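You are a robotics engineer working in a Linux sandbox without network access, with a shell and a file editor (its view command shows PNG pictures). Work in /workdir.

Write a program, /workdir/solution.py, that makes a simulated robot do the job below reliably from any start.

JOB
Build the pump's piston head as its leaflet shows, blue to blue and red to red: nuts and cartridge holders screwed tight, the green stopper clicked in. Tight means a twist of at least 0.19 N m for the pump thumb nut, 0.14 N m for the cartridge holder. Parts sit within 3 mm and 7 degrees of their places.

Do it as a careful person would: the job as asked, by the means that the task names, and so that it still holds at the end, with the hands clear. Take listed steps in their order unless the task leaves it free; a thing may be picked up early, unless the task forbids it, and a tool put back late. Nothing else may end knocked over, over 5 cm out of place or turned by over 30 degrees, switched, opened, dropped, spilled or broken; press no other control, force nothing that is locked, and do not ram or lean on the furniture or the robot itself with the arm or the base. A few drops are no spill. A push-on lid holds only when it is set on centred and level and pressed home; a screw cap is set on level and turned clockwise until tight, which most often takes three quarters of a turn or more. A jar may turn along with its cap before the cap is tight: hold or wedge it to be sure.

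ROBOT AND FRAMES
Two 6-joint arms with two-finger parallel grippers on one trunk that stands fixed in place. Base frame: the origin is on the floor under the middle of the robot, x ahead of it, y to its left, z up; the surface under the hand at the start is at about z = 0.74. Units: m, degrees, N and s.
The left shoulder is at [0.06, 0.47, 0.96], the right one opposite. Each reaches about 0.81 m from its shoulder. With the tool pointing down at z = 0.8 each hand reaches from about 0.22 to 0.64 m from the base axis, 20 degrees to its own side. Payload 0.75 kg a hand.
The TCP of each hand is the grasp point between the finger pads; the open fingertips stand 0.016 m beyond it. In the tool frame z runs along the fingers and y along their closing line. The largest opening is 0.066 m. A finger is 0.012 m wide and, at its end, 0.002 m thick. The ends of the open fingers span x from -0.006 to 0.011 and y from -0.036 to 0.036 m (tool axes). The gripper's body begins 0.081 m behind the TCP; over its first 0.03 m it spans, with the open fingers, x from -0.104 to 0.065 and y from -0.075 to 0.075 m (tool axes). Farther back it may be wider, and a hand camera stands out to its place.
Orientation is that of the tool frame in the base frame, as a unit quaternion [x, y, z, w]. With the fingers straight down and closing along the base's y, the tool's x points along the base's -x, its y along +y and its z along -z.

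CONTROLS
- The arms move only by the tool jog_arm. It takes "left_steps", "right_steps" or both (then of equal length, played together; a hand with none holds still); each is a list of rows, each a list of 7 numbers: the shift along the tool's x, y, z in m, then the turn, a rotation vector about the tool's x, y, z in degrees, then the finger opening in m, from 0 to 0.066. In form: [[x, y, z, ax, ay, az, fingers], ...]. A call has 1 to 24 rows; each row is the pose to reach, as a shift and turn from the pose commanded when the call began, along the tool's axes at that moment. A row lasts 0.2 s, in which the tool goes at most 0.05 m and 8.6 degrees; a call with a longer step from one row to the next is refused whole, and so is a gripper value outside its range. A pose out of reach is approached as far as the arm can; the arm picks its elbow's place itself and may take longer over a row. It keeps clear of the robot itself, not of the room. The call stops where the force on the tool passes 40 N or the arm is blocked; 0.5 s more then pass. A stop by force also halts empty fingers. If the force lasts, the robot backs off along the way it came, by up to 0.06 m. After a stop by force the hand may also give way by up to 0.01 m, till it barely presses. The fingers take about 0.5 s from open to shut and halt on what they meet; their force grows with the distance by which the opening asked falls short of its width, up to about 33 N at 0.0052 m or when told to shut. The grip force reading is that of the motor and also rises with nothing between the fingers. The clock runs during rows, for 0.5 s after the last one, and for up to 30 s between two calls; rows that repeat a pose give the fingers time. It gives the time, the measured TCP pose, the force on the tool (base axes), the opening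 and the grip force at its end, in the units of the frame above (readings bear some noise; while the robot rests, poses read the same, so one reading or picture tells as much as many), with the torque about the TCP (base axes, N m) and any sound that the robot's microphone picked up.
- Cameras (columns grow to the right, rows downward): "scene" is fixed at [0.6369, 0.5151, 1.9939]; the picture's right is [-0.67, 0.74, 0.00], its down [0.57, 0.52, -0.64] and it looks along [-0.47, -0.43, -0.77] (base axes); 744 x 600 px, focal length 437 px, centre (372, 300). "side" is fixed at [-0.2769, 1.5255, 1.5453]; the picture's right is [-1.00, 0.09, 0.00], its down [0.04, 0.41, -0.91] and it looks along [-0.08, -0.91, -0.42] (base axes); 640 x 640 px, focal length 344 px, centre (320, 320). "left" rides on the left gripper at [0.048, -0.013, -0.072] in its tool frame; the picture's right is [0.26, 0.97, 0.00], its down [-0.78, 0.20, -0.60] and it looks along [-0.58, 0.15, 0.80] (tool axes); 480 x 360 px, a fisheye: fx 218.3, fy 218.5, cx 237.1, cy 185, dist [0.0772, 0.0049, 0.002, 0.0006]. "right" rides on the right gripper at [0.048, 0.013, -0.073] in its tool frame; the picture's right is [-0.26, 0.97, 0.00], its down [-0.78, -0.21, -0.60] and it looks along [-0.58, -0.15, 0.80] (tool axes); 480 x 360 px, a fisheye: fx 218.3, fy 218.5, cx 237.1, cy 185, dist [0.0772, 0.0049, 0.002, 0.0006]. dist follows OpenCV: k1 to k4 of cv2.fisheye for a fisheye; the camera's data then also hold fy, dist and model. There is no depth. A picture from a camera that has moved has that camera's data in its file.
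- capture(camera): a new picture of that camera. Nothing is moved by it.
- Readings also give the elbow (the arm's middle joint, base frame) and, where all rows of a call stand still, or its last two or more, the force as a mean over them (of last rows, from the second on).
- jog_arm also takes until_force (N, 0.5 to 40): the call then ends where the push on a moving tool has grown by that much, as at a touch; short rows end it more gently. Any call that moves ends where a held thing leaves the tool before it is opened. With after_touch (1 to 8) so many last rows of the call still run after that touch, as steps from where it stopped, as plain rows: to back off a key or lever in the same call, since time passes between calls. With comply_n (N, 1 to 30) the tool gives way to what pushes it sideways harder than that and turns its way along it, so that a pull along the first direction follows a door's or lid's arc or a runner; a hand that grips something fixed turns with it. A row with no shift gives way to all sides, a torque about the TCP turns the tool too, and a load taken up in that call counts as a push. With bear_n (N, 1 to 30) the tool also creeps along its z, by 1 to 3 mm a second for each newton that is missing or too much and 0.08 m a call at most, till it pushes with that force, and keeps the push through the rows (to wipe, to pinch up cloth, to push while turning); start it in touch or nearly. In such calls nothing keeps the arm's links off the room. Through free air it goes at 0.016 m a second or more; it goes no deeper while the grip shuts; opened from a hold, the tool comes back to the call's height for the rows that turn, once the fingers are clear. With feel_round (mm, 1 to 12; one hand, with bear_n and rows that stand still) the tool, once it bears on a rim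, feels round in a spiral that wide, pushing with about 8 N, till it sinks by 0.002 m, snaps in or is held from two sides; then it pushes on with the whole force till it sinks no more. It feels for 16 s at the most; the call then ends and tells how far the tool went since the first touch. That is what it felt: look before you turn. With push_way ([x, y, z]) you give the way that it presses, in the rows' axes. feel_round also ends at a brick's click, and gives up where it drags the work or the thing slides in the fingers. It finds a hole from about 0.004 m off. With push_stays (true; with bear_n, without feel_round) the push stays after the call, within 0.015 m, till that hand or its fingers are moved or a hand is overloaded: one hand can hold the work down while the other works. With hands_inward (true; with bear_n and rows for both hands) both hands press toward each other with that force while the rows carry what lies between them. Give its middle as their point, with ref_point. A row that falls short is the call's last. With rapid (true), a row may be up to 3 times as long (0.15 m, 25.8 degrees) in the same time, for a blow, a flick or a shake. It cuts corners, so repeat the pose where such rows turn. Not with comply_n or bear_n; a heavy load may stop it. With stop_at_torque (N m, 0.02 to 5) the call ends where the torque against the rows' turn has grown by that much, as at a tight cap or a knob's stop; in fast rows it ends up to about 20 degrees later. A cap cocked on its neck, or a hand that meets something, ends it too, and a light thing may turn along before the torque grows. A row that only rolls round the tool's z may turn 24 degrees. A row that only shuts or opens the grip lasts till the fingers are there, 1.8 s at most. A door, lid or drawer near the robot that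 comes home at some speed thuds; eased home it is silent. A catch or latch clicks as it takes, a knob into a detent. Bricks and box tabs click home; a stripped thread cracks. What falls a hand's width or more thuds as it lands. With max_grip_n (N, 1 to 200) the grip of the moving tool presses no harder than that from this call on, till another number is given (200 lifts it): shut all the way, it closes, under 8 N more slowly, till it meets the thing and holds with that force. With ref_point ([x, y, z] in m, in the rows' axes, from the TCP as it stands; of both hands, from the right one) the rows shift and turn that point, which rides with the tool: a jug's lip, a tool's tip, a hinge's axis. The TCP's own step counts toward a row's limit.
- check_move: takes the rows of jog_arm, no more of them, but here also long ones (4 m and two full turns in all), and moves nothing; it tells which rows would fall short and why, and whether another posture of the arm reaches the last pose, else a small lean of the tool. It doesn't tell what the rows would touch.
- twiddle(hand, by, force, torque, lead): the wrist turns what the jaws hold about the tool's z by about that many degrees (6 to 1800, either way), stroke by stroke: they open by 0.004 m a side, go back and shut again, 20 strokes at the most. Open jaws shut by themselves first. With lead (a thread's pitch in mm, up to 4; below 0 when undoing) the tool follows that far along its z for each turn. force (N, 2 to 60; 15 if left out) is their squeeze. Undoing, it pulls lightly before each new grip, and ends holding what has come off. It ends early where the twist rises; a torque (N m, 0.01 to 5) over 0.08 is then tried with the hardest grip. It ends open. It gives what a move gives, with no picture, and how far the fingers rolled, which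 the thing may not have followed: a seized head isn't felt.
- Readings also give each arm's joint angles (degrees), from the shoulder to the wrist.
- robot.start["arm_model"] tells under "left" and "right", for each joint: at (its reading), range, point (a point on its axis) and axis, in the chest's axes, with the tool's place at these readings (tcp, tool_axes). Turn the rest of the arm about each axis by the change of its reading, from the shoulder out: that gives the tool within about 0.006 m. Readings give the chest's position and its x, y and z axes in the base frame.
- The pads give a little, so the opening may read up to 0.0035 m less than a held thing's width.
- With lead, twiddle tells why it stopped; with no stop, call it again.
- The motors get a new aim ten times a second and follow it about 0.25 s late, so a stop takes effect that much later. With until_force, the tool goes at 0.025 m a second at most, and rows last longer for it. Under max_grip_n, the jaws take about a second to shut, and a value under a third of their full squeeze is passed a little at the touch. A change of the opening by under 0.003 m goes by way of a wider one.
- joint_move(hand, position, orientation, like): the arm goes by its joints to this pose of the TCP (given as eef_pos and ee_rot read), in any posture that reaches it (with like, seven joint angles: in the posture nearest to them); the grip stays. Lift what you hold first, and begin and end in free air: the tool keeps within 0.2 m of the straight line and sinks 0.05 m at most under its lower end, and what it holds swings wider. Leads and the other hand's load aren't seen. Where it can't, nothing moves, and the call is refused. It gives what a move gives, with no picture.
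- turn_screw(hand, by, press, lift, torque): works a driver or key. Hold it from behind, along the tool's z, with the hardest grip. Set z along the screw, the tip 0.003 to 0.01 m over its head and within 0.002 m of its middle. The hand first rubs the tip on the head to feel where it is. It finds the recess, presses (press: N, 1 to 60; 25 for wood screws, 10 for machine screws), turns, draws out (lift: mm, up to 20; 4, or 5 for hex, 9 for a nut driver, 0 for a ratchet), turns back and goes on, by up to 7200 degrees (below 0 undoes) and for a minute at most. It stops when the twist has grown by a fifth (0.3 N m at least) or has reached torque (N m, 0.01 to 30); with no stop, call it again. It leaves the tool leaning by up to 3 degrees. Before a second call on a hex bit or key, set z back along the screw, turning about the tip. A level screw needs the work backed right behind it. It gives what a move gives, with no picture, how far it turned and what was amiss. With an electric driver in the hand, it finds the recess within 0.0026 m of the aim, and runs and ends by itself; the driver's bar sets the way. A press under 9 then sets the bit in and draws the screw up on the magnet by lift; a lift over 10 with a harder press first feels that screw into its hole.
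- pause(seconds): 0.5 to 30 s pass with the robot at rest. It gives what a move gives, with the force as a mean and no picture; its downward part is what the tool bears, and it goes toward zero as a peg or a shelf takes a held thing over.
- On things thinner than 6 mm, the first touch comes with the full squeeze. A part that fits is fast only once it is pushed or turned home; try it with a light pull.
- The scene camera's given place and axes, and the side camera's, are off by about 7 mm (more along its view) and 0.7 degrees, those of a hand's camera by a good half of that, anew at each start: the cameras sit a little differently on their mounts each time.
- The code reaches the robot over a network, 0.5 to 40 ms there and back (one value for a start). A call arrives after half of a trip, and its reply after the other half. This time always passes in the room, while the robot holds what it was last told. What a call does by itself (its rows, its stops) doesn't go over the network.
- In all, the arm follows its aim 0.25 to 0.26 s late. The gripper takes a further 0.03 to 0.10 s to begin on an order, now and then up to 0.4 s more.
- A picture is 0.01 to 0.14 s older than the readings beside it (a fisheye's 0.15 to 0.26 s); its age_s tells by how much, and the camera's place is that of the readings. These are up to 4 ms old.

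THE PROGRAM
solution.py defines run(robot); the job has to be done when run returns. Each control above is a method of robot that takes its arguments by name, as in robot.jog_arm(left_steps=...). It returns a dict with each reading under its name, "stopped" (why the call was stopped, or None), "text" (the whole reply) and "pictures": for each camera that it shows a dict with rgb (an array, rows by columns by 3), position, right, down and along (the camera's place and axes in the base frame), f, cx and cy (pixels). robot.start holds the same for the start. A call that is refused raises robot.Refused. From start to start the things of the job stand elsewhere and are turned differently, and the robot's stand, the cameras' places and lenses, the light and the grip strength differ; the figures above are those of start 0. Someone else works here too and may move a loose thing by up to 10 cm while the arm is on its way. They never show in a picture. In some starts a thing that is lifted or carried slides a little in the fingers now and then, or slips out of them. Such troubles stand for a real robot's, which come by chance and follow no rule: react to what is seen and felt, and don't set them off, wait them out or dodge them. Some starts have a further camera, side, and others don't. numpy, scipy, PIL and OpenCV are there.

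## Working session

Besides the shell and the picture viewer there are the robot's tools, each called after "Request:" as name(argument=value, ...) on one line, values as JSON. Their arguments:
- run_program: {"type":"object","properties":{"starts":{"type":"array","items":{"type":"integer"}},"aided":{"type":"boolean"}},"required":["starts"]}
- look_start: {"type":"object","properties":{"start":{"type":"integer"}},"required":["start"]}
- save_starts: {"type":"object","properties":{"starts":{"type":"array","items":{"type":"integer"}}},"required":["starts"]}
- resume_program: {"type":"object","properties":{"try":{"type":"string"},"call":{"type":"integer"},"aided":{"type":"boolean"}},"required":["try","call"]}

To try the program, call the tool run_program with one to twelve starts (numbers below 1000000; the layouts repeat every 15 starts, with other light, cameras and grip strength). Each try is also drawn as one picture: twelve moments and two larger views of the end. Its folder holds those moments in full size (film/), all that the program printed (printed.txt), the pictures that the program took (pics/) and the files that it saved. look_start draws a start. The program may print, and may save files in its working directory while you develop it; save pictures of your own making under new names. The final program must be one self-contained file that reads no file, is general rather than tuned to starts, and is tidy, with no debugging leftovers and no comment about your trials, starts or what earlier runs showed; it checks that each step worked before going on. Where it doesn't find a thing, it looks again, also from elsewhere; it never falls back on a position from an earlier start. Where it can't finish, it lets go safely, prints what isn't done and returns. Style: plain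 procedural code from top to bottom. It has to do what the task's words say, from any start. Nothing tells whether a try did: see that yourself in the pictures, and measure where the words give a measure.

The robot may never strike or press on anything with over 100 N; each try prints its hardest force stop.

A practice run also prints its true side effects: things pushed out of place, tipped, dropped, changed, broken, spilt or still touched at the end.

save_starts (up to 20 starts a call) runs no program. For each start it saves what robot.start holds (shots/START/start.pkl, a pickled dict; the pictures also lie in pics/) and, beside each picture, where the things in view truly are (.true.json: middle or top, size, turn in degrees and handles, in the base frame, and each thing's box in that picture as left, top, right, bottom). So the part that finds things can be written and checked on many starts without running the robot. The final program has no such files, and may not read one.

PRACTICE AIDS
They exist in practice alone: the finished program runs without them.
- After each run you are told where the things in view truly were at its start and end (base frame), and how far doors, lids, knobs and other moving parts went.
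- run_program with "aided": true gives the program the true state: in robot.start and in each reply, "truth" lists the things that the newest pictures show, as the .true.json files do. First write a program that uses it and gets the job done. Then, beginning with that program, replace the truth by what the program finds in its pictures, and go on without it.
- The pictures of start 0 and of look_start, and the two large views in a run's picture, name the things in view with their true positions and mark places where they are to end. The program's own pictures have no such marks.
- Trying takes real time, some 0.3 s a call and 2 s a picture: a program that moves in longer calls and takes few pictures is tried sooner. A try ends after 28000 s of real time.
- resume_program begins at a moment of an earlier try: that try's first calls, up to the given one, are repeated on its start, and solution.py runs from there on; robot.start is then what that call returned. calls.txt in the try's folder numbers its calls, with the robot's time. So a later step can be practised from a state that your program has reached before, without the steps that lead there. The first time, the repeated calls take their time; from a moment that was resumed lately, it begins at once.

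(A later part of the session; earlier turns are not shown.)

```bash
cd /workdir; ls; wc -l src/*; cat src/30_arms.py
```

```text
base1.py
build.py
c1.py
c2.py
c3.py
c4.py
c5.py
cams.pkl
cheat.py
d1.py
d2.py
d3.py
data.py
dev.py
dims.json
e1.py
e2.py
e3.py
e4.py
e5.py
e6.py
e7.py
e8.py
e9.py
ed.py
fake.py
hooks.py
id1.py
id2.py
id3.py
id4.py
kin0.py
labels
lay.py
lg.sh
m0.py
m1.py
m2.py
m3.py
m4.py
mont.py
off.py
p1.py
p2.py
p3.py
p4.py
p5.py
pics
r.py
runs
s1.py
shots
sn.py
solution.py
src
src_018
start0
t1.py
t2.py
t3.py
t4.py
t5.py
t6.py
t7.py
v
w1.sh
w2.py
x1.py
z1.py
z2.py
z3.py
z4.py
  128 src/10_maths.py
   61 src/20_shapes.py
  106 src/22_kit.py
  247 src/30_arms.py
  178 src/40_edges.py
   85 src/45_looking.py
  173 src/50_finding.py
  244 src/60_planning.py
  105 src/70_survey.py
  204 src/80_handling.py
   68 src/85_screwing.py
  102 src/90_job.py
 1701 total

# ---------------------------------------------------------------- the arms

UPPER_ARM, FOREARM, HAND = np.array([0.05955, 0, 0.3]), 0.3, 0.1997
JOINT_SIGNS = {"left": np.array([-1, 1, 1, -1, 1, -1]), "right": np.ones(6)}
JOINT_LOW = np.array([-85, -45, 35, -110, 14, -168]) * DEG
JOINT_HIGH = np.array([85, 68, 150, 110, 122, 168]) * DEG
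# Per joint, how far it moves the fingertips for each radian, roughly.
LEVERS = np.array([0.6, 0.6, 0.4, 0.2, 0.2, 0.06])
WIDEST = 0.066


def chain(arm, q):
    """The tool's pose at these joint angles, with the joints' axes and origins."""
    waist = rot_z(q[0])
    elbow = arm.shoulder + waist @ rot_y(q[1]) @ UPPER_ARM
    forearm = waist @ rot_y(q[1] + q[2] - np.pi / 2) @ rot_x(q[3])
    wrist = elbow + FOREARM * forearm[:, 0]
    hand = forearm @ rot_y(q[4])
    axes = np.array([UP, waist[:, 1], waist[:, 1], forearm[:, 0], forearm[:, 1], hand[:, 0]])
    origins = np.array([arm.shoulder, arm.shoulder, elbow, wrist, wrist, wrist])
    return pose(wrist + HAND * hand[:, 0], hand @ rot_x(q[5]) @ rot_y(np.pi / 2)), axes, origins


def jacobian(arm, q):
    T, axes, origins = chain(arm, q)
    return np.vstack([np.cross(axes, T[:3, 3] - origins).T, axes.T])


def posture(arm, T):
    """Joint angles, elbow up, for one tool pose or an array of them."""
    wrist = T[..., :3, 3] - HAND * T[..., :3, 2] - arm.shoulder
    upper, kink = length(UPPER_ARM), np.arctan2(UPPER_ARM[0], UPPER_ARM[2])
    bend = np.arccos(np.clip((length(wrist) ** 2 - upper ** 2 - FOREARM ** 2) / (2 * upper * FOREARM), -1, 1))
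    waist = np.arctan2(wrist[..., 1], wrist[..., 0])
    shoulder = (np.arctan2(length(wrist[..., :2]), wrist[..., 2]) - kink
                - np.arctan2(FOREARM * np.sin(bend), upper + FOREARM * np.cos(bend)))
    angles = np.stack([waist, shoulder + bend + kink - np.pi / 2], -1)
    forearm = Rotation.from_euler("ZY", angles.reshape(-1, 2)).as_matrix().reshape(T[..., :3, :3].shape)
    rest = np.swapaxes(forearm, -1, -2) @ T[..., :3, :3] @ rot_y(-np.pi / 2)
    return np.stack([waist, shoulder, bend + kink, np.arctan2(rest[..., 1, 0], -rest[..., 2, 0]),
                     np.arccos(np.clip(rest[..., 0, 0], -1, 1)), np.arctan2(rest[..., 0, 1], rest[..., 0, 2])], -1)


def leeway(q):
    """How far a posture stays from the nearest joint limit; negative where it is out of reach."""
    return np.minimum(q - JOINT_LOW, JOINT_HIGH - q).min(-1)


def take_readings(reply):
    """Stores a reply's readings. The joint angles are refined by the tool's pose, which reads finer."""
    cell.reply = reply
    cell.sounds += [line for line in reply["text"].splitlines() if line.startswith("heard")]
    for hand, arm in cell.arms.items():
        q = np.delete(reply[hand + "_joint angles"], 2) * JOINT_SIGNS[hand] * DEG
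        read = pose(reply[hand + "_eef_pos"], Rotation.from_quat(reply[hand + "_ee_rot"]).as_matrix())
        slope = jacobian(arm, q)
        weighted = slope.T @ np.linalg.inv(spread(0.05, 0.1))
        arm.q = q + np.linalg.solve(weighted @ slope + np.eye(6) / (0.03 * DEG) ** 2,
                                    weighted @ step_between(chain(arm, q)[0], read))
        arm.opening = reply[hand + "_grip_width"]


def error_terms(arm, q):
    """The ways in which the true tool pose departs from the read one, each scaled by its likely size."""
    T = chain(arm, q)[0]
    tray_turn = 3 * DEG * np.r_[np.cross(UP, T[:3, 3] - cell.tray.T[:3, 3]), UP]
    return np.c_[jacobian(arm, q) * (0.5, 0.25, 0.25, 2.7, 2.2, 3) * DEG, np.sqrt(spread((12, 12, 1.5), 0.15)), tray_turn,
                 np.kron(np.eye(2), rot_z(q[0])) @ np.sqrt(spread((2, 2, 0), 0.1)),
                 np.kron(np.eye(2), T[:3, :3]) @ np.sqrt(spread(0.8, 0.25))]


def local_errors(postures, others):
    """The covariance of those errors that only similar postures share."""
    return np.kron(np.exp(-length(postures[:, None] - others) / (60 * DEG)), spread(1.0, 0.3))


def weigh_fixes(arm):
    """Prepares an arm's camera fixes for pose_error; to be called whenever they change."""
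    arm.postures = np.reshape([fix.q for fix in arm.fixes], (-1, 6))
    arm.terms = np.vstack([error_terms(arm, q) for q in [arm.q, *arm.postures]])[6:]
    arm.precision = np.linalg.inv(arm.terms @ arm.terms.T + local_errors(arm.postures, arm.postures)
                                  + block_diag(np.zeros((0, 0)), *[fix.spread for fix in arm.fixes]))
    arm.weights = arm.precision @ np.ravel([fix.error for fix in arm.fixes])


def shared_errors(arm, q):
    """The covariance of the error at a posture with those at the arm's fixes."""
    return error_terms(arm, q) @ arm.terms.T + local_errors(q[None], arm.postures)


def pose_error(arm, q):
    """The step from the read to the true tool pose, as the camera's fixes tell."""
    return shared_errors(arm, q) @ arm.weights


def pose_doubt(arm):
    """The covariance of the true tool pose."""
    terms, shared = error_terms(arm, arm.q), shared_errors(arm, arm.q)
    return terms @ terms.T + local_errors(arm.q[None], arm.q[None]) - shared @ arm.precision @ shared.T


def tool_pose(arm):
    """Where the tool truly is."""
    return moved(chain(arm, arm.q)[0], pose_error(arm, arm.q))


def motor_angles(arm, T):
    """The joint readings at which the tool truly stands at T."""
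    q = posture(arm, T)
    for _ in range(3):
        q = posture(arm, moved(T, -pose_error(arm, q)))
    return q


def outreach(q):
    """How far the elbow and the wrist stand out from the shoulder, seen from above."""
    elbow = UPPER_ARM[0] * np.cos(q[..., 1]) + UPPER_ARM[2] * np.sin(q[..., 1])
    return elbow, elbow + FOREARM * np.sin(q[..., 1] + q[..., 2])


def holds_block(arm):
    return bool(arm.load and arm.load.kind.long)


def joint_lag(arm, q, way):
    """How far each joint rests from its aim after moving this way (-1 to 1), by sag and friction."""
    load = np.dot(outreach(q), (7.6, 12.5)) + 0.2
    sag = np.array([0, 0.19 * load, 0.36, 0, 0.1, 0]) * DEG * (1.35 if holds_block(arm) else 1)
    friction = np.array([0.19, 0.54 + 0.09 * load, 0.46, 0.22, 0.27, 0.25]) * DEG
    return sag - way * friction + (1 - way) / 2 * arm.lags[0] + (1 + way) / 2 * arm.lags[1]


def send(arm, aims, openings=None, **options):
    """Sends joint aims as rows, dividing the steps that are too long for one row.

    With a block at arm's length the shoulder is near its limit, and rises only if it is led slowly.
    """
    rows, last = [], arm.aim
    stride = 3 if options.get("rapid") else 1
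    for aim, opening in zip(aims, np.broadcast_to(arm.asked if openings is None else openings, len(aims))):
        step = step_between(chain(arm, last)[0], chain(arm, aim)[0])
        count = 1 + int(max(length(step[:3]) / 0.047, length(step[3:]) / (8.2 * DEG)) / stride)
        if holds_block(arm):
            count += int(max(last[1] - aim[1], 0) / np.interp(outreach(last)[1], (0.5, 0.57), (2.5 * DEG, 0.2 * DEG)))
        rows += [(last + (aim - last) * (i + 1) / count, float(np.clip(opening, 0, WIDEST))) for i in range(count)]
        last = aim
    for first in range(0, len(rows), 24):
        start, steps = inverse(chain(arm, arm.aim)[0]), []
        for arm.aim, arm.asked in rows[first:first + 24]:
            T = start @ chain(arm, arm.aim)[0]
            steps.append([*T[:3, 3].tolist(), *(turn_vector(T[:3, :3]) / DEG).tolist(), arm.asked])
        take_readings(cell.robot.jog_arm(**{arm.hand + "_steps": steps}, **options))
        if cell.reply["stopped"]:
            guess_aim(arm)
            raise Trouble(f"a move was {cell.reply['stopped']}")
        if length((arm.q - arm.aim) * LEVERS) > 0.06:
            arm.aim_known = False
            raise Trouble(f"the {arm.hand} arm does not follow")


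def guess_aim(arm):
    """After a stop the robot's aim is taken from where the arm rests, until it is restated."""
    arm.way, arm.aim_known = np.zeros(6), False
    arm.aim = arm.q - joint_lag(arm, arm.q, arm.way)


def leading_aims(arm, start, postures):
    """Aims that lead the joints from start through these postures, ahead of their friction."""
    aims = []
    for last, q in zip([start, *postures], postures):
        arm.way = np.clip(arm.way + (q - last) * LEVERS / (0.4 * MM), -1, 1)
        aims.append(q - joint_lag(arm, q, arm.way))
    return aims


def follow(arm, postures, free=True):
    """Takes the arm through these postures. Where a move in free air ends tells more of the joints' lags."""
    run = (postures[-1] - [arm.q, *postures][-2]) * LEVERS
    aims = leading_aims(arm, arm.q, postures)
    send(arm, aims + aims[-1:])
    if free and arm.aim_known:
        miss = np.clip(arm.q - postures[-1], -0.4 * DEG, 0.4 * DEG) * (np.abs(run) > 0.8 * MM)
        arm.lags += 0.25 * miss * np.array([arm.way < 0, arm.way > 0])


def glide(arm, goal, pace=0.02, free=True):
    """Moves the tool straight to a true pose, by pace in each row and slower at the end."""
    start = chain(arm, arm.q)[0]
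    step = step_between(start, chain(arm, motor_angles(arm, goal))[0])
    count = 2 + int(max(length(step[:3]) / pace, length(step[3:]) / (6 * DEG)))
    shares = 1 - (1 - np.arange(1, count + 1) / count) ** 1.4
    follow(arm, [posture(arm, moved(start, share * step)) for share in shares], free)


def steer(arm, frame, goal, press=0.0):
    """One fine step that takes a frame riding on the tool to the place and heading of goal.

    Waist and elbow stay held by their friction, the shoulder only lowers, by press more than needed,
    and the wrist, whose joints stick least, does the rest.
    """
    read, axes, origins = chain(arm, arm.q)
    slope = np.vstack([np.cross(axes, (read @ frame)[:3, 3] - origins).T, axes.T])[[0, 1, 5, 2]]
    miss, turn = step_between(tool_pose(arm) @ frame, goal)[[0, 1, 5, 2]], np.zeros(6)
    turn[1] = max(np.linalg.solve(slope[:, [1, 3, 4, 5]], miss)[0], 0)
    turn[3:] = np.clip(np.linalg.solve(slope[:3, 3:], (miss - slope @ turn)[:3]), -4 * DEG, 4 * DEG)
    arm.way = np.r_[0, 1, 0, np.clip(turn[3:] / (0.12 * DEG), -0.7, 0.7)]
    aim = arm.q + turn - joint_lag(arm, arm.q, arm.way)
    aim[1] -= press / slope[3, 1]
    stuck = (arm.aim + 0.6 * turn - aim) * turn > 0
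    aim[3:] = np.where(stuck, arm.aim + 0.6 * turn, aim)[3:]
    send(arm, [0.25 * arm.aim + 0.75 * aim, aim])


def settle(arm, frame, goal, tolerance):
    """Steers a frame over goal, for as long as it is off and has not sunk too low."""
    for _ in range(3):
        miss = (tool_pose(arm) @ frame - goal)[:3, 3]
        if (length(miss[:2]) < tolerance and miss[2] < 2.5 * MM) or miss[2] < -0.5 * MM:
            break
        steer(arm, frame, goal)


def sink(arm, depth, pace=0.005):
    """Lowers the aim straight down by depth from where the tool stands, pressing where it is held up."""
    start = chain(arm, arm.q)[0]
    follow(arm, [posture(arm, shifted(start, -down * UP))
                 for down in np.linspace(0, depth, 2 + int(abs(depth) / pace))[1:]], free=False)


def relax(arm):
    """Takes all push out of the joints."""
    arm.way = np.zeros(6)
    send(arm, [arm.q - joint_lag(arm, arm.q, arm.way)])


def set_grip(arm, opening):
    send(arm, [arm.aim] * 3, opening)


def restate(arm, q):
    """Moves by the joints to a posture in free air, after which the robot's aim is known exactly."""
    aim = q - joint_lag(arm, q, np.zeros(6))
    T = chain(arm, aim)[0]
    take_readings(cell.robot.joint_move(hand=arm.hand, position=T[:3, 3].tolist(),
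                                        orientation=Rotation.from_matrix(T[:3, :3]).as_quat().tolist()))
    arm.aim, arm.way, arm.aim_known = aim, np.zeros(6), True
```

```bash
cd /workdir; cat src/80_handling.py
```

```text
# ---------------------------------------------------------------- handling parts

# Offsets with which a part feels for its guide: away from the camera, which it judges worst, and sideways.
FEELING = np.array([(0, 0), (0, 0), (-1.3, 0), (1.3, 0), (-0.5, 1.2), (-0.5, -1.2), (-2.6, 0), (2.6, 0)]) * MM


def see_part(arm, part):
    """Looks at a part that is not held and fits it anew. Raises Trouble if it isn't there or close by."""
    view, fits = look(arm), []
    rise, lean = (0.3, 0.3) if tilt(part.T) < 3 * DEG else (2, 3)
    for far, reaches, belief in ((2.5, (8, 3, 3), 1), (7, (26, 8, 3, 3), 0.85)):
        doubt = (spread((far, far, rise), (lean, lean, far if part.kind.long else lean))
                 + spread_at(view.spread, part.T[:3, 3] - view.C[:3, 3]))
        fit = fit_part([view], part.name, part.T, doubt, [cell.tray] + without(cell.parts, part), reaches)
        fits.append((belief * fit.quality, fit))
    quality, seen = max(fits, key=lambda each: each[0])
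    if quality < 0.35:
        raise Trouble(f"the {part.name} is not where it was expected")
    part.T = seen.T


def gripping(arm):
    """Tells whether the fingers are shut on something as wide as their part; a canted block reads wider."""
    return -5 * MM < arm.opening - arm.width < (9 if holds_block(arm) else 2.5) * MM


def check_grip(arm):
    if not gripping(arm):
        raise Trouble(f"the {arm.hand} hand doesn't hold the {arm.load.name}")


def clicked():
    return any("snap" in sound or "click" in sound for sound in cell.sounds)


def see_hold(arm):
    """Looks how the held part sits in the fingers. It counts as slid only if that fits the picture much better."""
    check_grip(arm)
    part, view = arm.load, look(arm)
    tool = view.C @ inverse(arm.mount)
    prior, fits = tool @ arm.hold, []
    for slid, reaches, belief in ((0, (4, 3, 3), 1), (2.2, (10, 3, 3), 0.9), (5, (20, 8, 3, 3), 0.8)):
        doubt = respread(tool[:3, :3], arm.hold_spread + slid ** 2 * spread((1, 0.15, 1), (0.8, 2.4, 0.3)))
        doubt = spread_at(doubt, prior[:3, 3] - carried(tool, TIP))
        fit = fit_part([view], part.name, prior, doubt, [cell.tray] + without(cell.parts, part), reaches)
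        fits.append((belief * fit.quality, fit))
    seen = max(fits, key=lambda each: each[0])[1]
    part.T, arm.hold, arm.hold_spread = seen.T, inverse(tool) @ seen.T, spread((0.5, 0.3, 0.5), (1, 1.5, 0.4))
    return step_between(prior, seen.T)


def reach_down(arm, goal):
    """Lowers the open fingers round a part."""
    glide(arm, shifted(goal, 1.5 * MM * UP), 0.012)
    if (tool_pose(arm) - goal)[2, 3] > 10 * MM:
        raise Trouble(f"the {arm.hand} hand is held up")
    settle(arm, pose(TIP), goal @ pose(TIP), 1.5 * MM)


def take(plan):
    """Goes to a part, looks at it closely and grips it."""
    arm, part, width = plan.arm, plan.part, plan.part.kind.grip_width
    if np.isinf(plan.cost):
        raise Trouble(f"no hand can get the {part.name} to its place")
    park(cell.arms[OTHER[arm.hand]])
    arm.asked = min(width + 0.024, WIDEST)
    travel(arm, shifted(part.T @ plan.grip, 0.035 * UP))
    see_part(arm, part)
    arm.asked = min(width + 0.014, WIDEST)
    reach_down(arm, part.T @ plan.grip)
    set_grip(arm, 0)
    arm.load, arm.width, arm.hold = part, width, inverse(tool_pose(arm)) @ part.T
    arm.hold[1, 3] -= carried(arm.hold @ plan.grip, TIP)[1]
    arm.hold_spread = spread((1.2, 0.7, 1), (1.5 + abs(plan.grip[2, 1]) / DEG, 2, 1))
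    check_grip(arm)


def lift(arm, height=0.035):
    follow(arm, joint_line(arm, arm.q, raised(arm, arm.q, height / 3))
           + joint_line(arm, raised(arm, arm.q, height / 3), raised(arm, arm.q, height)), free=False)


def held_height(arm, target):
    return (tool_pose(arm) @ arm.hold - target)[2, 3]


def line_up(arm, target, rise):
    """Brings the held part to just over a place that is higher than target by rise. Gives that place."""
    for _ in range(3):
        targets, costs = heading_costs(arm, target, rise + 0.02)
        if np.isinf(costs.min()):
            raise Trouble(f"the {arm.load.name} sits awkwardly in the fingers")
        entry = shifted(targets[costs.argmin()], rise * UP)
        travel(arm, shifted(entry, 0.02 * UP) @ inverse(arm.hold))
        if length(see_hold(arm)[3:]) < 4 * DEG:
            break
    glide(arm, shifted(entry, 6 * MM * UP) @ inverse(arm.hold), 0.006)
    see_hold(arm)
    settle(arm, arm.hold, shifted(entry, 3.5 * MM * UP), 0.7 * MM)
    return entry


def work_in(arm, entry, depth):
    """Lowers the held part along its guide with a light push. Gives how far below entry it got.

    Where it is held up, it is raised a little, looked at and set down again, farther off each time.
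    Once it is in the guide's chamfer, a harder push centres it.
    """
    away = rot_z(heading((entry - tool_pose(arm) @ arm.mount)[:3, 3]))[:, :2]
    for attempt, offset in enumerate(FEELING):
        place, stalls = shifted(entry, away @ offset), 0
        if attempt:
            hover = shifted(place, (held_height(arm, entry) + 3 * MM) * UP)
            glide(arm, shifted(hover, 2 * MM * UP) @ inverse(arm.hold), free=False)
            see_hold(arm)
            if tilt(arm.load.T) > 7 * DEG:
                break
            settle(arm, arm.hold, hover, 0.8 * MM)
        reached = -held_height(arm, entry)
        while stalls < 2 + (reached > 1.8 * MM):
            if reached > 4.5 * MM and not stalls:
                sink(arm, min(depth - reached + 3 * MM, 6 * MM + reached / 3))
            else:
                steer(arm, arm.hold, place, press=(5 + 3 * stalls * (reached > 1.8 * MM)) * MM)
            check_grip(arm)
            before, reached = reached, -held_height(arm, entry)
            if reached > depth - 1.5 * MM or clicked():
                return reached
            stalls = 0 if reached > before + 0.8 * MM else stalls + 1
        if reached > max(depth - 2.5 * MM, 5 * MM):
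            break
    return reached


def let_go(arm):
    """Opens the fingers without any push left in the arm, and lifts them off."""
    relax(arm)
    set_grip(arm, max(arm.width, arm.opening) + 0.009)
    if arm.load:
        arm.load.T, arm.load = tool_pose(arm) @ arm.hold, None
    lift(arm, 0.04)


def put_down(arm, place):
    """Sets the held part down on the tray."""
    part = arm.load
    place = line_up(arm, place, 0)
    for _ in range(3):
        steer(arm, arm.hold, place, press=2 * MM)
        if held_height(arm, place) < 0.8 * MM:
            break
    let_go(arm)
    part.T = place
    see_part(arm, part)


def see_seated(arm, part, seat):
    """Looks how a part that was let go stands on its guide."""
    view = look(arm)
    seen = fit_seated([view], part.name, seat, (part.T - seat)[2, 3], [cell.tray] + without(cell.parts, part))
    if seen.quality < 0.33:
        raise Trouble(f"the {part.name} is not on its guide")
    part.T, part.fitted = seen.T, True


def press_down(arm, seat):
    """Presses the held part harder and harder, until it is on its seat or, if it is the stopper, clicks."""
    for push in (5, 9, 14, 20):
        if clicked() or (arm.load.name != "stopper" and held_height(arm, seat) < MM):
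            return
        sink(arm, push * MM)


def set_in(arm, target):
    """Sets the held part on its guide. Where it finds no way in, it is lifted, looked at and lined up again."""
    part, kind = arm.load, arm.load.kind
    depth, seat = kind.entry - kind.release, shifted(target, -kind.release * UP)
    cell.sounds = []
    for _ in range(3):
        reached = work_in(arm, line_up(arm, target, depth), depth)
        if reached > max(depth - 6 * MM, 4.5 * MM) or clicked():
            break
        lift(arm, max(reached, 0) + 0.02)
        see_hold(arm)
    else:
        raise Trouble(f"the {part.name} does not go in")
    if part.name == "stopper":
        press_down(arm, seat)
    let_go(arm)
    see_seated(arm, part, seat)


def push_home(part, seat):
    """Grips a part again and presses it down, if it hangs on its guide or, being the stopper, has not clicked."""
    for _ in range(3):
        if (part.T - seat)[2, 3] < 2.2 * MM and (part.name != "stopper" or clicked()):
            return
        plan = plan_carry(part, [seat])
        take(plan)
        press_down(plan.arm, seat)
        let_go(plan.arm)
        see_seated(plan.arm, part, seat)
    raise Trouble(f"the {part.name} does not go home")
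```

```bash
cd /workdir; cat src/85_screwing.py src/90_job.py
```

```text
# ---------------------------------------------------------------- screwing

def swing(plan, centre, end, pace):
    """Aims that swing the hand to this azimuth, with its fingertips at centre and the wrist going slowly."""
    arm = plan.arm
    start = wrapped(heading(tool_pose(arm)[:3, 1]) - np.pi / 2)
    count = abs(end - start) * max(1 / pace, HAND * np.sin(plan.lean) / 0.018)
    return leading_aims(arm, arm.q, [motor_angles(arm, grip_pose(azimuth, plan.lean, centre))
                                     for azimuth in np.linspace(start, end, 2 + int(count))[1:]])


def regrip(plan, centre):
    """Opens the fingers, swings them back round their part and shuts them on it."""
    arm = plan.arm
    arm.way = np.zeros(6)
    rest = arm.q - joint_lag(arm, arm.q, arm.way)
    back = swing(plan, centre + MM * UP, plan.azimuths[0], 20 * DEG)
    send(arm, [rest] * 2 + back + back[-1:] * 2, [arm.width + 0.012] * (len(back) + 3) + [arm.width - 0.01], rapid=True)
    check_grip(arm)


def stroke(plan, centre, pace, twist):
    """Grips the part anew and turns it clockwise, by pace in each row. Tells whether this twist stopped it."""
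    regrip(plan, centre)
    forth = swing(plan, centre, plan.azimuths[-1], pace)[:23]
    try:
        send(plan.arm, forth + forth[-1:], rapid=True, stop_at_torque=twist)
    except Trouble:
        if "torque" not in str(cell.reply["stopped"]):
            raise
        return True
    return False


def screw_down(part, seat):
    """Runs a part down its thread with quick strokes, then tightens it slowly.

    It is tightened beyond the twist that is asked for, as far as the fingers hold on it.
    """
    plan = plan_strokes(part, seat)
    arm, kind = plan.arm, part.kind
    advance = kind.lead * (plan.azimuths[0] - plan.azimuths[-1]) / (2 * np.pi)
    home = carried(seat, kind.grip_height * UP)
    middle = grip_pose(plan.azimuths.mean(), plan.lean, home)
    park(cell.arms[OTHER[arm.hand]])
    tight = False
    for _ in range(10):
        arm.asked, arm.width = kind.grip_width + 0.016, kind.grip_width
        travel(arm, shifted(middle, 0.04 * UP))
        see_seated(arm, part, seat)
        gap = max((part.T - seat)[2, 3], 0)
        if tight and gap < 2 * MM:
            return
        reach_down(arm, shifted(middle, gap * UP))
        arm.load, arm.hold = part, inverse(tool_pose(arm)) @ part.T
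        for count in range(int((gap + 1.5 * MM) / advance)):
            centre = home + max(gap - count * advance, 0) * UP
            tight = stroke(plan, centre, 16 * DEG, kind.tight) and any(
                stroke(plan, centre, 2.5 * DEG, kind.tight + margin) for margin in (0.1, 0.06, 0.02))
            if tight or length((carried(tool_pose(arm), TIP) - centre)[:2]) > 4 * MM:
                break
        arm.load = None
        set_grip(arm, kind.grip_width + 0.012)
        if not arm.aim_known:
            guess_aim(arm)
        lift(arm, 0.03)
    raise Trouble(f"the {part.name} does not get tight")

# ---------------------------------------------------------------- the job

def wake(robot):
    """Sets up what is known before anything has been seen."""
    cell.drive = SimpleNamespace(name="drive block", T=np.eye(4), shape=DRIVE, fitted=True)
    cell.robot, cell.parts, cell.sounds = robot, [cell.drive], []
    cell.arms = {hand: SimpleNamespace(hand=hand, shoulder=np.array([0.06, 0.47 * SIDE[hand], 0.96]), fixes=[],
                                       lags=np.zeros((2, 6)), mount=drawn_mount(hand), asked=WIDEST, load=None,
                                       parked=False) for hand in HANDS}
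    cell.tray, cell.table = SimpleNamespace(T=np.eye(4), shape=TRAY), SimpleNamespace(T=np.eye(4), shape=TABLE)
    for kind in KINDS.values():
        kind.table = grip_table(kind)
    take_readings(robot.start)
    for arm in cell.arms.values():
        weigh_fixes(arm)


def put_aside(arm):
    """Puts the held part down on the nearest free place that the arm can get it to."""
    part = arm.load
    part.T = tool_pose(arm) @ arm.hold
    over_block = length(within(cell.tray.T, part.T[:3, 3])[:2]) < 0.07
    lift(arm, 0.02 + over_block * part.kind.entry)
    for place in sorted(resting_places(part), key=lambda T: length((T - part.T)[:3, 3])):
        if np.isfinite(heading_costs(arm, place, 0.02)[1].min()):
            put_down(arm, place)
            return
    raise Trouble(f"there is no place for the {part.name}")


def free_hands():
    """Puts down whatever a hand still holds and takes both hands clear."""
    for arm in cell.arms.values():
        if arm.load and not arm.load.fitted and gripping(arm):
            put_aside(arm)
        elif not arm.parked:
            arm.load = None
            set_grip(arm, arm.opening + 0.01)
            lift(arm)
        park(arm)


def bring(name, seat):
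    """Sets a loose part of this kind on its guide, by way of resting places if need be. Gives the part."""
    seats = [seat, seat @ pose(axes=rot_z(np.pi))] if name == "wash housing" else [seat]
    targets = [shifted(T, KINDS[name].release * UP) for T in seats]
    for _ in range(5):
        plans = [plan_carry(part, targets) for part in cell.parts if part.name == name and not part.fitted]
        if not plans:
            raise Trouble(f"no loose {name} is to be seen")
        plan = min(plans, key=lambda each: each.cost)
        take(plan)
        lift(plan.arm)
        if plan.direct:
            set_in(plan.arm, plan.target)
            return plan.part
        put_down(plan.arm, plan.target)
    raise Trouble(f"the {name} does not get to its place")


def fit(name, y):
    """Fits one part at this y on the drive block. After any trouble it goes on from what a new survey shows."""
    part, trouble = None, None
    for _ in range(8):
        try:
            if trouble:
                print(f"Looking again, as {trouble}.")
                free_hands()
                if part:
                    part.fitted = False
                part = survey(name, y)
            seat = seat_pose(name, y)
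            part = part or bring(name, seat)
            if part.kind.lead:
                screw_down(part, seat)
            else:
                push_home(part, seat)
            return
        except (Trouble, cell.robot.Refused) as error:
            trouble = error
    raise Trouble(trouble)


def run(robot):
    steps = [(name, y) for name, kind in KINDS.items() for y in kind.seats]
    wake(robot)
    try:
        meet_tray()
        survey()
        while steps:
            fit(*steps[0])
            steps.pop(0)
        print("The piston head is built.")
    except (Trouble, robot.Refused) as trouble:
        print(f"Gave up, as {trouble}. Not done: {', '.join(name for name, _ in steps)}.")
    for _ in range(3):
        try:
            free_hands()
            break
        except (Trouble, robot.Refused) as trouble:
            print(f"The hands are not clear yet, as {trouble}.")
```

```bash
cd /workdir; cat src/60_planning.py src/70_survey.py
```

```text
# ---------------------------------------------------------------- planning

# The middle of the fingertips' edge, where a part is pinched, in the tool's frame.
TIP = np.array([2.6, 0, 15]) * MM
REGRIP_COST = 6


def hand_balls(opening):
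    """Balls (x, y, z, radius) that fill the gripper, in the tool's frame."""
    balls = [(53, -12, -86, 15), (53, 12, -86, 15), (-85, 0, -110, 30), (-50, 0, -108, 28)]
    balls += [(0, 0, z, 42) for z in (-135, -170, -205)]
    balls += [(x, y, -98, 19) for x in (-15, 15) for y in (-60, -40, -20, 0, 20, 40, 60)]
    levels = (-82, -51, -38, 16)
    for z in (14.8, 12.5, 9.5, 6, 1.5, -4, -11, -19, -28, -38, -50, -62, -74):
        back, front = np.interp(z, levels, (-20, -26, -22, -2)), np.interp(z, levels, (19, 27, 19, 7.5))
        inner, outer = np.interp(z, levels, (6, 6, 5.5, 0)), np.interp(z, levels, (26.5, 26.5, 26, 2))
        half = (outer - inner) / 2
        balls += [(x, side * (opening / 2 / MM + inner + half), z, 1.1 * half)
                  for x in np.linspace(back + half, front - half, 4) for side in (-1, 1)]
    return np.array(balls) * MM


def part_balls(kind):
    """Balls that cover a part, in its own frame."""
    radius = min(kind.radius, 0.02)
    ends = max(kind.long / 2 - radius, 0)
    return np.array([(x, y, z, 1.2 * radius) for x in {radius - kind.radius, kind.radius - radius}
                     for y in np.unique(np.linspace(-ends, ends, 7))
                     for z in np.linspace(0, kind.height, 3 + int(kind.height / radius))[1:-1]])


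def placed_balls(poses, balls):
    """Balls of a frame, for each of its poses."""
    centres = balls[:, :3] @ np.swapaxes(poses[..., :3, :3], -1, -2) + poses[..., None, :3, 3]
    return np.concatenate([centres, np.broadcast_to(balls[:, 3:], (*centres.shape[:-1], 1))], -1)


def gaps(balls, bodies, far=0.03):
    """Each ball's distance from the nearest body, up to far."""
    flat = balls.reshape(-1, 4)
    gap = np.full(len(flat), far)
    for body in bodies:
        boxes, cones = body.shape.boxes, body.shape.cones
        radii = cones[:, 4:].max(1)
        centres = np.vstack([boxes[:, :3], np.c_[cones[:, :2], cones[:, 2:4].mean(1)]])
        halves = np.vstack([boxes[:, 3:], np.c_[radii, radii, (cones[:, 3] - cones[:, 2]) / 2]])
        local = within(body.T, flat[:, :3])
        near = np.flatnonzero(((local + flat[:, 3:] + far > (centres - halves).min(0))
                               & (local - flat[:, 3:] - far < (centres + halves).max(0))).all(1))
        for index, (centre, half) in enumerate(zip(centres, halves)):
            offset = np.abs(local[near] - centre)
            beyond = offset - half if index < len(boxes) else np.c_[length(offset[:, :2]), offset[:, 2]] - half[1:]
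            distance = length(np.maximum(beyond, 0)) + np.minimum(beyond.max(1), 0)
            gap[near] = np.minimum(gap[near], distance - flat[near, 3])
    return gap.reshape(balls.shape[:-1])


def obstacles(*ignored):
    return [TRUNK, cell.table, cell.tray, cell.leaflet] + without(cell.parts, *ignored)


def hand_axes(azimuth, lean):
    """Tool axes with the fingers pointing down, leaning towards azimuth and closing level."""
    return rot_z(azimuth) @ rot_y(np.pi - lean)


def joint_line(arm, start, end):
    """Postures from start to end, close enough for a row each."""
    poses = [chain(arm, start + share * (end - start))[0] for share in np.linspace(0, 1, 7)]
    steps = np.array([step_between(a, b) for a, b in zip(poses, poses[1:])])
    count = 1 + int(6 * max(length(steps[:, :3]).max() / 0.04, length(steps[:, 3:]).max() / (7.5 * DEG)))
    return [start + (end - start) * (i + 1) / count for i in range(count)]


def raised(arm, q, rise):
    """The posture with the tool higher by rise, drawn in where the arm would not reach."""
    T = shifted(chain(arm, q)[0], rise * UP)
    wrist = T[:3, 3] - HAND * T[:3, 2] - arm.shoulder
    excess = max(length(wrist[:2]) - np.sqrt(max(0.59 ** 2 - wrist[2] ** 2, 0.04)), 0)
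    return np.clip(posture(arm, shifted(T, -excess * unit(wrist * (1, 1, 0)))), JOINT_LOW, JOINT_HIGH)


def route_gaps(arm, route):
    """The room round the hand and its load at and between the postures of a route."""
    balls = hand_balls(max(arm.opening, arm.asked))
    if arm.load:
        balls = np.vstack([balls, placed_balls(arm.hold, part_balls(arm.load.kind))])
    fine = [a + share * (b - a) for a, b in zip(route, route[1:]) for share in (0, 1 / 3, 2 / 3)] + route[-1:]
    poses = np.array([chain(arm, q)[0] for q in fine])
    return gaps(placed_balls(poses, balls), obstacles(arm.load)).min(1)


def travel(arm, goal):
    """Takes the hand to a true pose by the lowest route that keeps clear of everything."""
    start, end = arm.q, motor_angles(arm, goal)
    levels = [chain(arm, q)[0][2, 3] for q in (start, end)]
    best, least = None, np.inf
    for top in (0, max(levels), *(max(levels) + np.array([0.03, 0.06, 0.1, 0.14, 0.19]))):
        corners = [start] + [raised(arm, q, top - z) for q, z in zip((start, end), levels) if top > z + 0.005] + [end]
        route = [start] + [q for a, b in zip(corners, corners[1:]) for q in joint_line(arm, a, b)]
        room = route_gaps(arm, route)
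        steps = np.arange(len(room)) * 1.5 * MM
        wanted = np.minimum(np.minimum(room[0] + steps, room[-1] + steps[::-1]) - 3 * MM, 0.022)
        lack = (wanted - room).max()
        if lack < least - MM:
            best, least = route, lack
        if lack <= 0:
            break
    if least > 0.02 or leeway(end) < -4 * DEG:
        raise Trouble(f"the {arm.hand} arm has no free way")
    follow(arm, best[1:-1] + [0.7 * best[-1] + 0.3 * best[-2], best[-1]])
    arm.parked = False
    if not arm.aim_known:
        restate(arm, end)


def park(arm):
    """Takes a hand up and out to its own side."""
    side = SIDE[arm.hand]
    if not arm.parked:
        travel(arm, pose((0.36, 0.52 * side, 0.98), hand_axes(10 * DEG * side, 10 * DEG)))
        arm.parked = True


def grip_pose(azimuth, lean, point, cant=0.0):
    """The tool's pose when its fingertips pinch this point, with one finger lower by cant."""
    axes = hand_axes(azimuth, lean) @ rot_x(cant)
    return pose(point - axes @ TIP, axes)


def grip_table(kind):
    """All grips in a part's frame, by lean and azimuth."""
    leans = (np.arange(-45, 66, 5) if kind.long else np.arange(-60, 91, 5)) * DEG
    azimuths, cants = ((-90, 90), range(-20, 21, 4)) if kind.long else (range(-180, 180, 10), [0])
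    return np.array([[grip_pose(azimuth * DEG, lean, kind.grip_height * UP, cant * DEG)
                      for azimuth in azimuths for cant in cants] for lean in leans])


def stance_costs(arm, tools, opening, rise, part, lenient=False):
    """How awkward each tool pose is for handling a part; infinite where it, or one higher by rise, can't be taken."""
    costs = np.full(tools.shape[:-2], np.inf)
    q = posture(arm, tools)
    if leeway(q).max() < -5 * DEG:
        return costs
    typical = q.reshape(-1, 6)[np.argmin(np.abs(q[..., 3]) + np.abs(q[..., 5]) - 5 * leeway(q))]
    # The arm's error counts as a shift of the wrist and as offsets of its three joints.
    shift, offsets = np.linalg.solve(np.c_[np.eye(6, 3), jacobian(arm, typical)[:, 3:]],
                                     pose_error(arm, typical)).reshape(2, 3)
    q, higher = (posture(arm, pose(up * UP - shift) @ tools) - np.r_[0, 0, 0, offsets] for up in (0, rise))
    spare = np.minimum(leeway(q), leeway(higher))
    usable = spare > -4 * DEG * lenient
    balls = hand_balls(opening)
    room = gaps(placed_balls(tools[usable], balls), obstacles(part)) / (1 + length(balls[:, :3] - TIP) / 0.07)
    crowding = np.exp(-np.maximum(room, -2 * MM) / (1.3 * MM)).sum(1)
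    stretch = (2.5 if part.kind.long else 0.7) * np.exp((outreach(q[usable])[1] - 0.58) / 0.02)
    costs[usable] = (np.where(room.min(1, initial=1) > -1.5 * MM * lenient, crowding, np.inf) + stretch
                     + 2 * np.exp(-spare[usable] / (4 * DEG)) + 0.3 * q[usable, 3] ** 2 + 0.15 * q[usable, 5] ** 2)
    return costs


def grip_costs(arm, part, T, rise, slack):
    """The cost of each grip in the table, with the part at T and the jaws wider than it by slack."""
    table = part.kind.table
    leaning = 2 * (1 + table[..., 2, 2]) + 3 * np.maximum(table[..., 2, 0], 0) + 14 * np.sqrt(np.abs(table[..., 2, 1]))
    return leaning + stance_costs(arm, T @ table, min(part.kind.grip_width + slack, WIDEST), rise, part)


def resting_places(part):
    """Poses on the tray's floor where a part can be put down with room around it."""
    kind = part.kind
    turns = [rot_z(yaw * DEG) for yaw in range(0, 360, 30)]
    attitudes = [pose(axes=turn) for turn in (turns if kind.long else turns[:1])]
    if tilt(part.T) > 60 * DEG:
        attitudes += [pose(kind.radius * UP, turn @ rot_x(np.pi / 2)) @ pose(-kind.height / 2 * UP) for turn in turns]
    places = []
    for attitude, y in itertools.product(attitudes, (-0.26, -0.13, 0, 0.13)):
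        spots = floor_points(plan_grid((-0.18, y), (0.06, y + 0.13), 0.012)).reshape(-1, 3)
        poses = np.array([shifted(attitude, spot) for spot in spots])
        balls = placed_balls(poses, part_balls(kind))
        local = within(cell.tray.T, balls[..., :3])[..., :2]
        rim = np.minimum(local - TRAY_LOW, TRAY_HIGH - local).min(-1) - balls[..., 3] - 5 * MM
        fixtures = SimpleNamespace(T=cell.tray.T, shape=FIXTURES)
        room = np.minimum(gaps(balls, [fixtures] + without(cell.parts, part), 0.06), 2 * rim).min(1)
        if room.max() > 6 * MM:
            places.append(poses[room.argmax()])
    return places


def carrying_costs(part, poses, rise, slack):
    """Costs by pose, arm and grip. A round part may be turned at will, so only its best azimuth counts."""
    costs = np.array([[grip_costs(arm, part, T, rise, slack) for arm in cell.arms.values()] for T in poses])
    return costs if part.kind.long else costs.min(-1, keepdims=True)


def plan_carry(part, seats):
    """The arm and grip for the next carry of a part: to one of the seats, or to a resting place on its way.

    A resting place lets the other arm take over, or the same arm with a better grip.
    """
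    taking = np.array([grip_costs(arm, part, part.T, 0.035, 0.014) for arm in cell.arms.values()])
    targets, leaving = list(seats), carrying_costs(part, seats, part.kind.entry - part.kind.release + 0.02, 0.008)
    rests = resting_places(part) if (taking + leaving).min() > taking.min() + leaving.min() + REGRIP_COST else []
    if rests:
        resting = carrying_costs(part, rests, 0.035, 0.014)
        onward = leaving
        for _ in range(3):
            remaining = (resting + onward.min(0)).min((1, 2, 3), keepdims=True)
            onward = np.concatenate([leaving, resting + REGRIP_COST + remaining])
        targets, leaving = targets + rests, onward
    total = taking + leaving
    target, arm, *grip = np.unravel_index(total.argmin(), total.shape)
    return SimpleNamespace(cost=total.min(), part=part, arm=cell.arms[HANDS[arm]], grip=part.kind.table[tuple(grip)],
                           target=targets[target], direct=target < len(seats))


def heading_costs(arm, target, rise):
    """The target pose, turned in all ways about the held part's axis, and how awkward each is for arm and camera."""
    part = arm.load
    turns = [0] if part.kind.long else np.arange(0, 360, 5) * DEG
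    targets = np.array([target @ pose(axes=rot_z(turn)) for turn in turns])
    tools = targets @ inverse(arm.hold)
    costs = stance_costs(arm, tools, arm.opening + 0.008, rise, part, lenient=True)
    foot = carried(target, [rot_z(turn) @ (9 * MM, 0, 9 * MM) for turn in turns])
    for index in np.flatnonzero(costs < costs.min() + 6):
        costs[index] += 6 * hidden((tools[index] @ arm.mount)[:3, 3], foot, without(cell.parts, part)).mean()
    return targets, costs


def plan_strokes(part, seat):
    """The arm, lean and range of azimuths with which a part is best turned on its seat."""
    centre = carried(seat, part.kind.grip_height * UP)
    leans, azimuths = np.arange(0, 56, 5) * DEG, np.arange(-170, 171, 10) * DEG
    tools = np.array([[grip_pose(azimuth, lean, centre) for azimuth in azimuths] for lean in leans])
    plans = []
    for arm in cell.arms.values():
        for lean, costs in zip(leans, stance_costs(arm, tools, part.kind.grip_width + 0.013, 0.01, part)):
            ends = np.flatnonzero(np.diff(np.r_[False, costs < 3, False])).reshape(-1, 2)
            plans += [SimpleNamespace(arm=arm, lean=lean, azimuths=azimuths[first:last][::-1],
                                      merit=min(azimuths[last - 1] - azimuths[first], np.pi) - lean)
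                      for first, last in ends if last > first + 3]
    if not plans:
        raise Trouble(f"no hand can turn the {part.name}")
    return max(plans, key=lambda plan: plan.merit)

# ---------------------------------------------------------------- surveying

# The spots on its own side of the tray at which each hand looks.
SPOTS = np.array([(-0.1, 0.2), (-0.1, 0.05), (-0.22, 0.05), (-0.22, 0.22), (-0.22, 0.38), (-0.08, 0.38),
                  (0.05, 0.38), (0.05, 0.22), (0.05, 0.06)])


def viewpoint(arm, spot, height):
    """A free tool pose, as steep as can be and at least this high over a spot, that points at it, or None."""
    for rise, lean in itertools.product((0, 0.03, 0.06), np.arange(-5, 61, 5) * DEG):
        axes = hand_axes(heading(spot - arm.shoulder), lean)
        T = pose(spot - axes[:, 2] * (height + rise) / np.cos(lean), axes)
        if leeway(motor_angles(arm, T)) > 4 * DEG and gaps(placed_balls(T, hand_balls(WIDEST)), obstacles()).min() > 0.025:
            return T
    return None


def tour(spots, height):
    """Has each hand in turn look at the spots on its side. Gives the views."""
    views = []
    for arm in cell.arms.values():
        park(cell.arms[OTHER[arm.hand]])
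        arm.asked = WIDEST
        for spot in floor_points(spots * (1, SIDE[arm.hand])):
            goal = viewpoint(arm, spot, height + 0.04 * (not arm.fixes))
            if goal is not None:
                travel(arm, goal)
                views.append(look(arm))
    return views


def meet_tray():
    """Finds the cameras' mounts and, roughly, the tray. Until it is fitted, the leaflet counts as a wall behind it."""
    pictures = {hand: [cell.robot.start["pictures"][hand]] for hand in HANDS}
    views = [hand_view(arm, pictures[hand][0]) for hand, arm in cell.arms.items()]
    for x, y in ((0.36, 0.26), (0.42, 0.18), (0.32, 0.4)):
        for hand, arm in cell.arms.items():
            restate(arm, posture(arm, pose((x, y * SIDE[hand], 1.02), hand_axes(-15 * DEG * SIDE[hand], 0))))
            pictures[hand].append(cell.robot.capture(camera=hand)["pictures"][hand])
            fit_mount(arm, pictures[hand])
            views.append(hand_view(arm, pictures[hand][-1]))
        T = find_tray(views)
        if T is not None:
            cell.tray.T = cell.table.T = cell.drive.T = T
            cell.leaflet = SimpleNamespace(T=T @ pose((0.12, 0, 0), rot_y(28 * DEG)),
                                           shape=shape(filling=[(0, 20, -400, 400, 0, 300)]))
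            return
    raise Trouble("the kit's tray is not to be seen")


def recentre(views):
    """Moves the tray, with all that was located on it, to where the readings of both arms put it on average."""
    fixes = [(fix, chain(arm, fix.q)[0]) for arm in cell.arms.values() for fix in arm.fixes]
    if not all(arm.fixes for arm in cell.arms.values()):
        raise Trouble("a hand's camera can't make out the tray")
    read = np.array([T[:3, 3] for _, T in fixes]) * (1, 1, 0)
    seen = read + np.array([fix.error[:3] for fix, _ in fixes]) * (1, 1, 0)
    a, b = seen - seen.mean(0), read - read.mean(0)
    correction = pose(read.mean(0), rot_z(np.arctan2(np.cross(a, b)[:, 2].sum(), (a * b).sum()))) @ pose(-seen.mean(0))
    cell.tray.T = cell.table.T = cell.drive.T = correction @ cell.tray.T
    for fix, T in fixes:
        fix.error = step_between(T, correction @ moved(T, fix.error))
    for view in views:
        view.C = correction @ view.C
    for arm in cell.arms.values():
        weigh_fixes(arm)


def refit_drive(views):
    """The drive block stands loose on the tray. If it has slid, all that is fitted has gone with it."""
    seen = fit_body(nearest_views(views, cell.drive.T[:3, 3]), DRIVE, cell.drive.T, spread((6, 6, 0.1), (0.05, 0.05, 4)),
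                    without(cell.parts, cell.drive), (24, 8, 3, 3))
    slide = seen.T @ inverse(cell.drive.T)
    if seen.match > 0.5 and length(step_between(cell.drive.T, seen.T) / np.repeat((1.5 * MM, DEG), 3)) > 1:
        for part in cell.parts:
            if part.fitted:
                part.T = slide @ part.T


def survey(name=None, y=None):
    """Finds all loose parts, looking again from elsewhere while any is missing.

    The first survey also finds the leaflet. A later one gives the named part if that sits over its seat at y.
    """
    views, seated = [], None
    for shift, height in (((0, 0), 0.18), ((0.06, 0.08), 0.14)):
        views += tour(SPOTS + shift, height)
        if not name:
            recentre(views)
            leaflet = find_leaflet(views)
            if leaflet.match > 0.5:
                cell.leaflet = leaflet
        elif not seated:
            refit_drive(views)
            seat = seat_pose(name, y)
            seen = fit_seated(nearest_views(views, seat[:3, 3]), name, seat, KINDS[name].release + 6 * MM,
                              [cell.tray] + [part for part in cell.parts if part.fitted])
            if seen.quality > 0.38:
                seated, seen.fitted = seen, True
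                cell.parts.append(seated)
        take_stock(views)
        if not any(map(missing, KINDS)):
            break
    return seated
```

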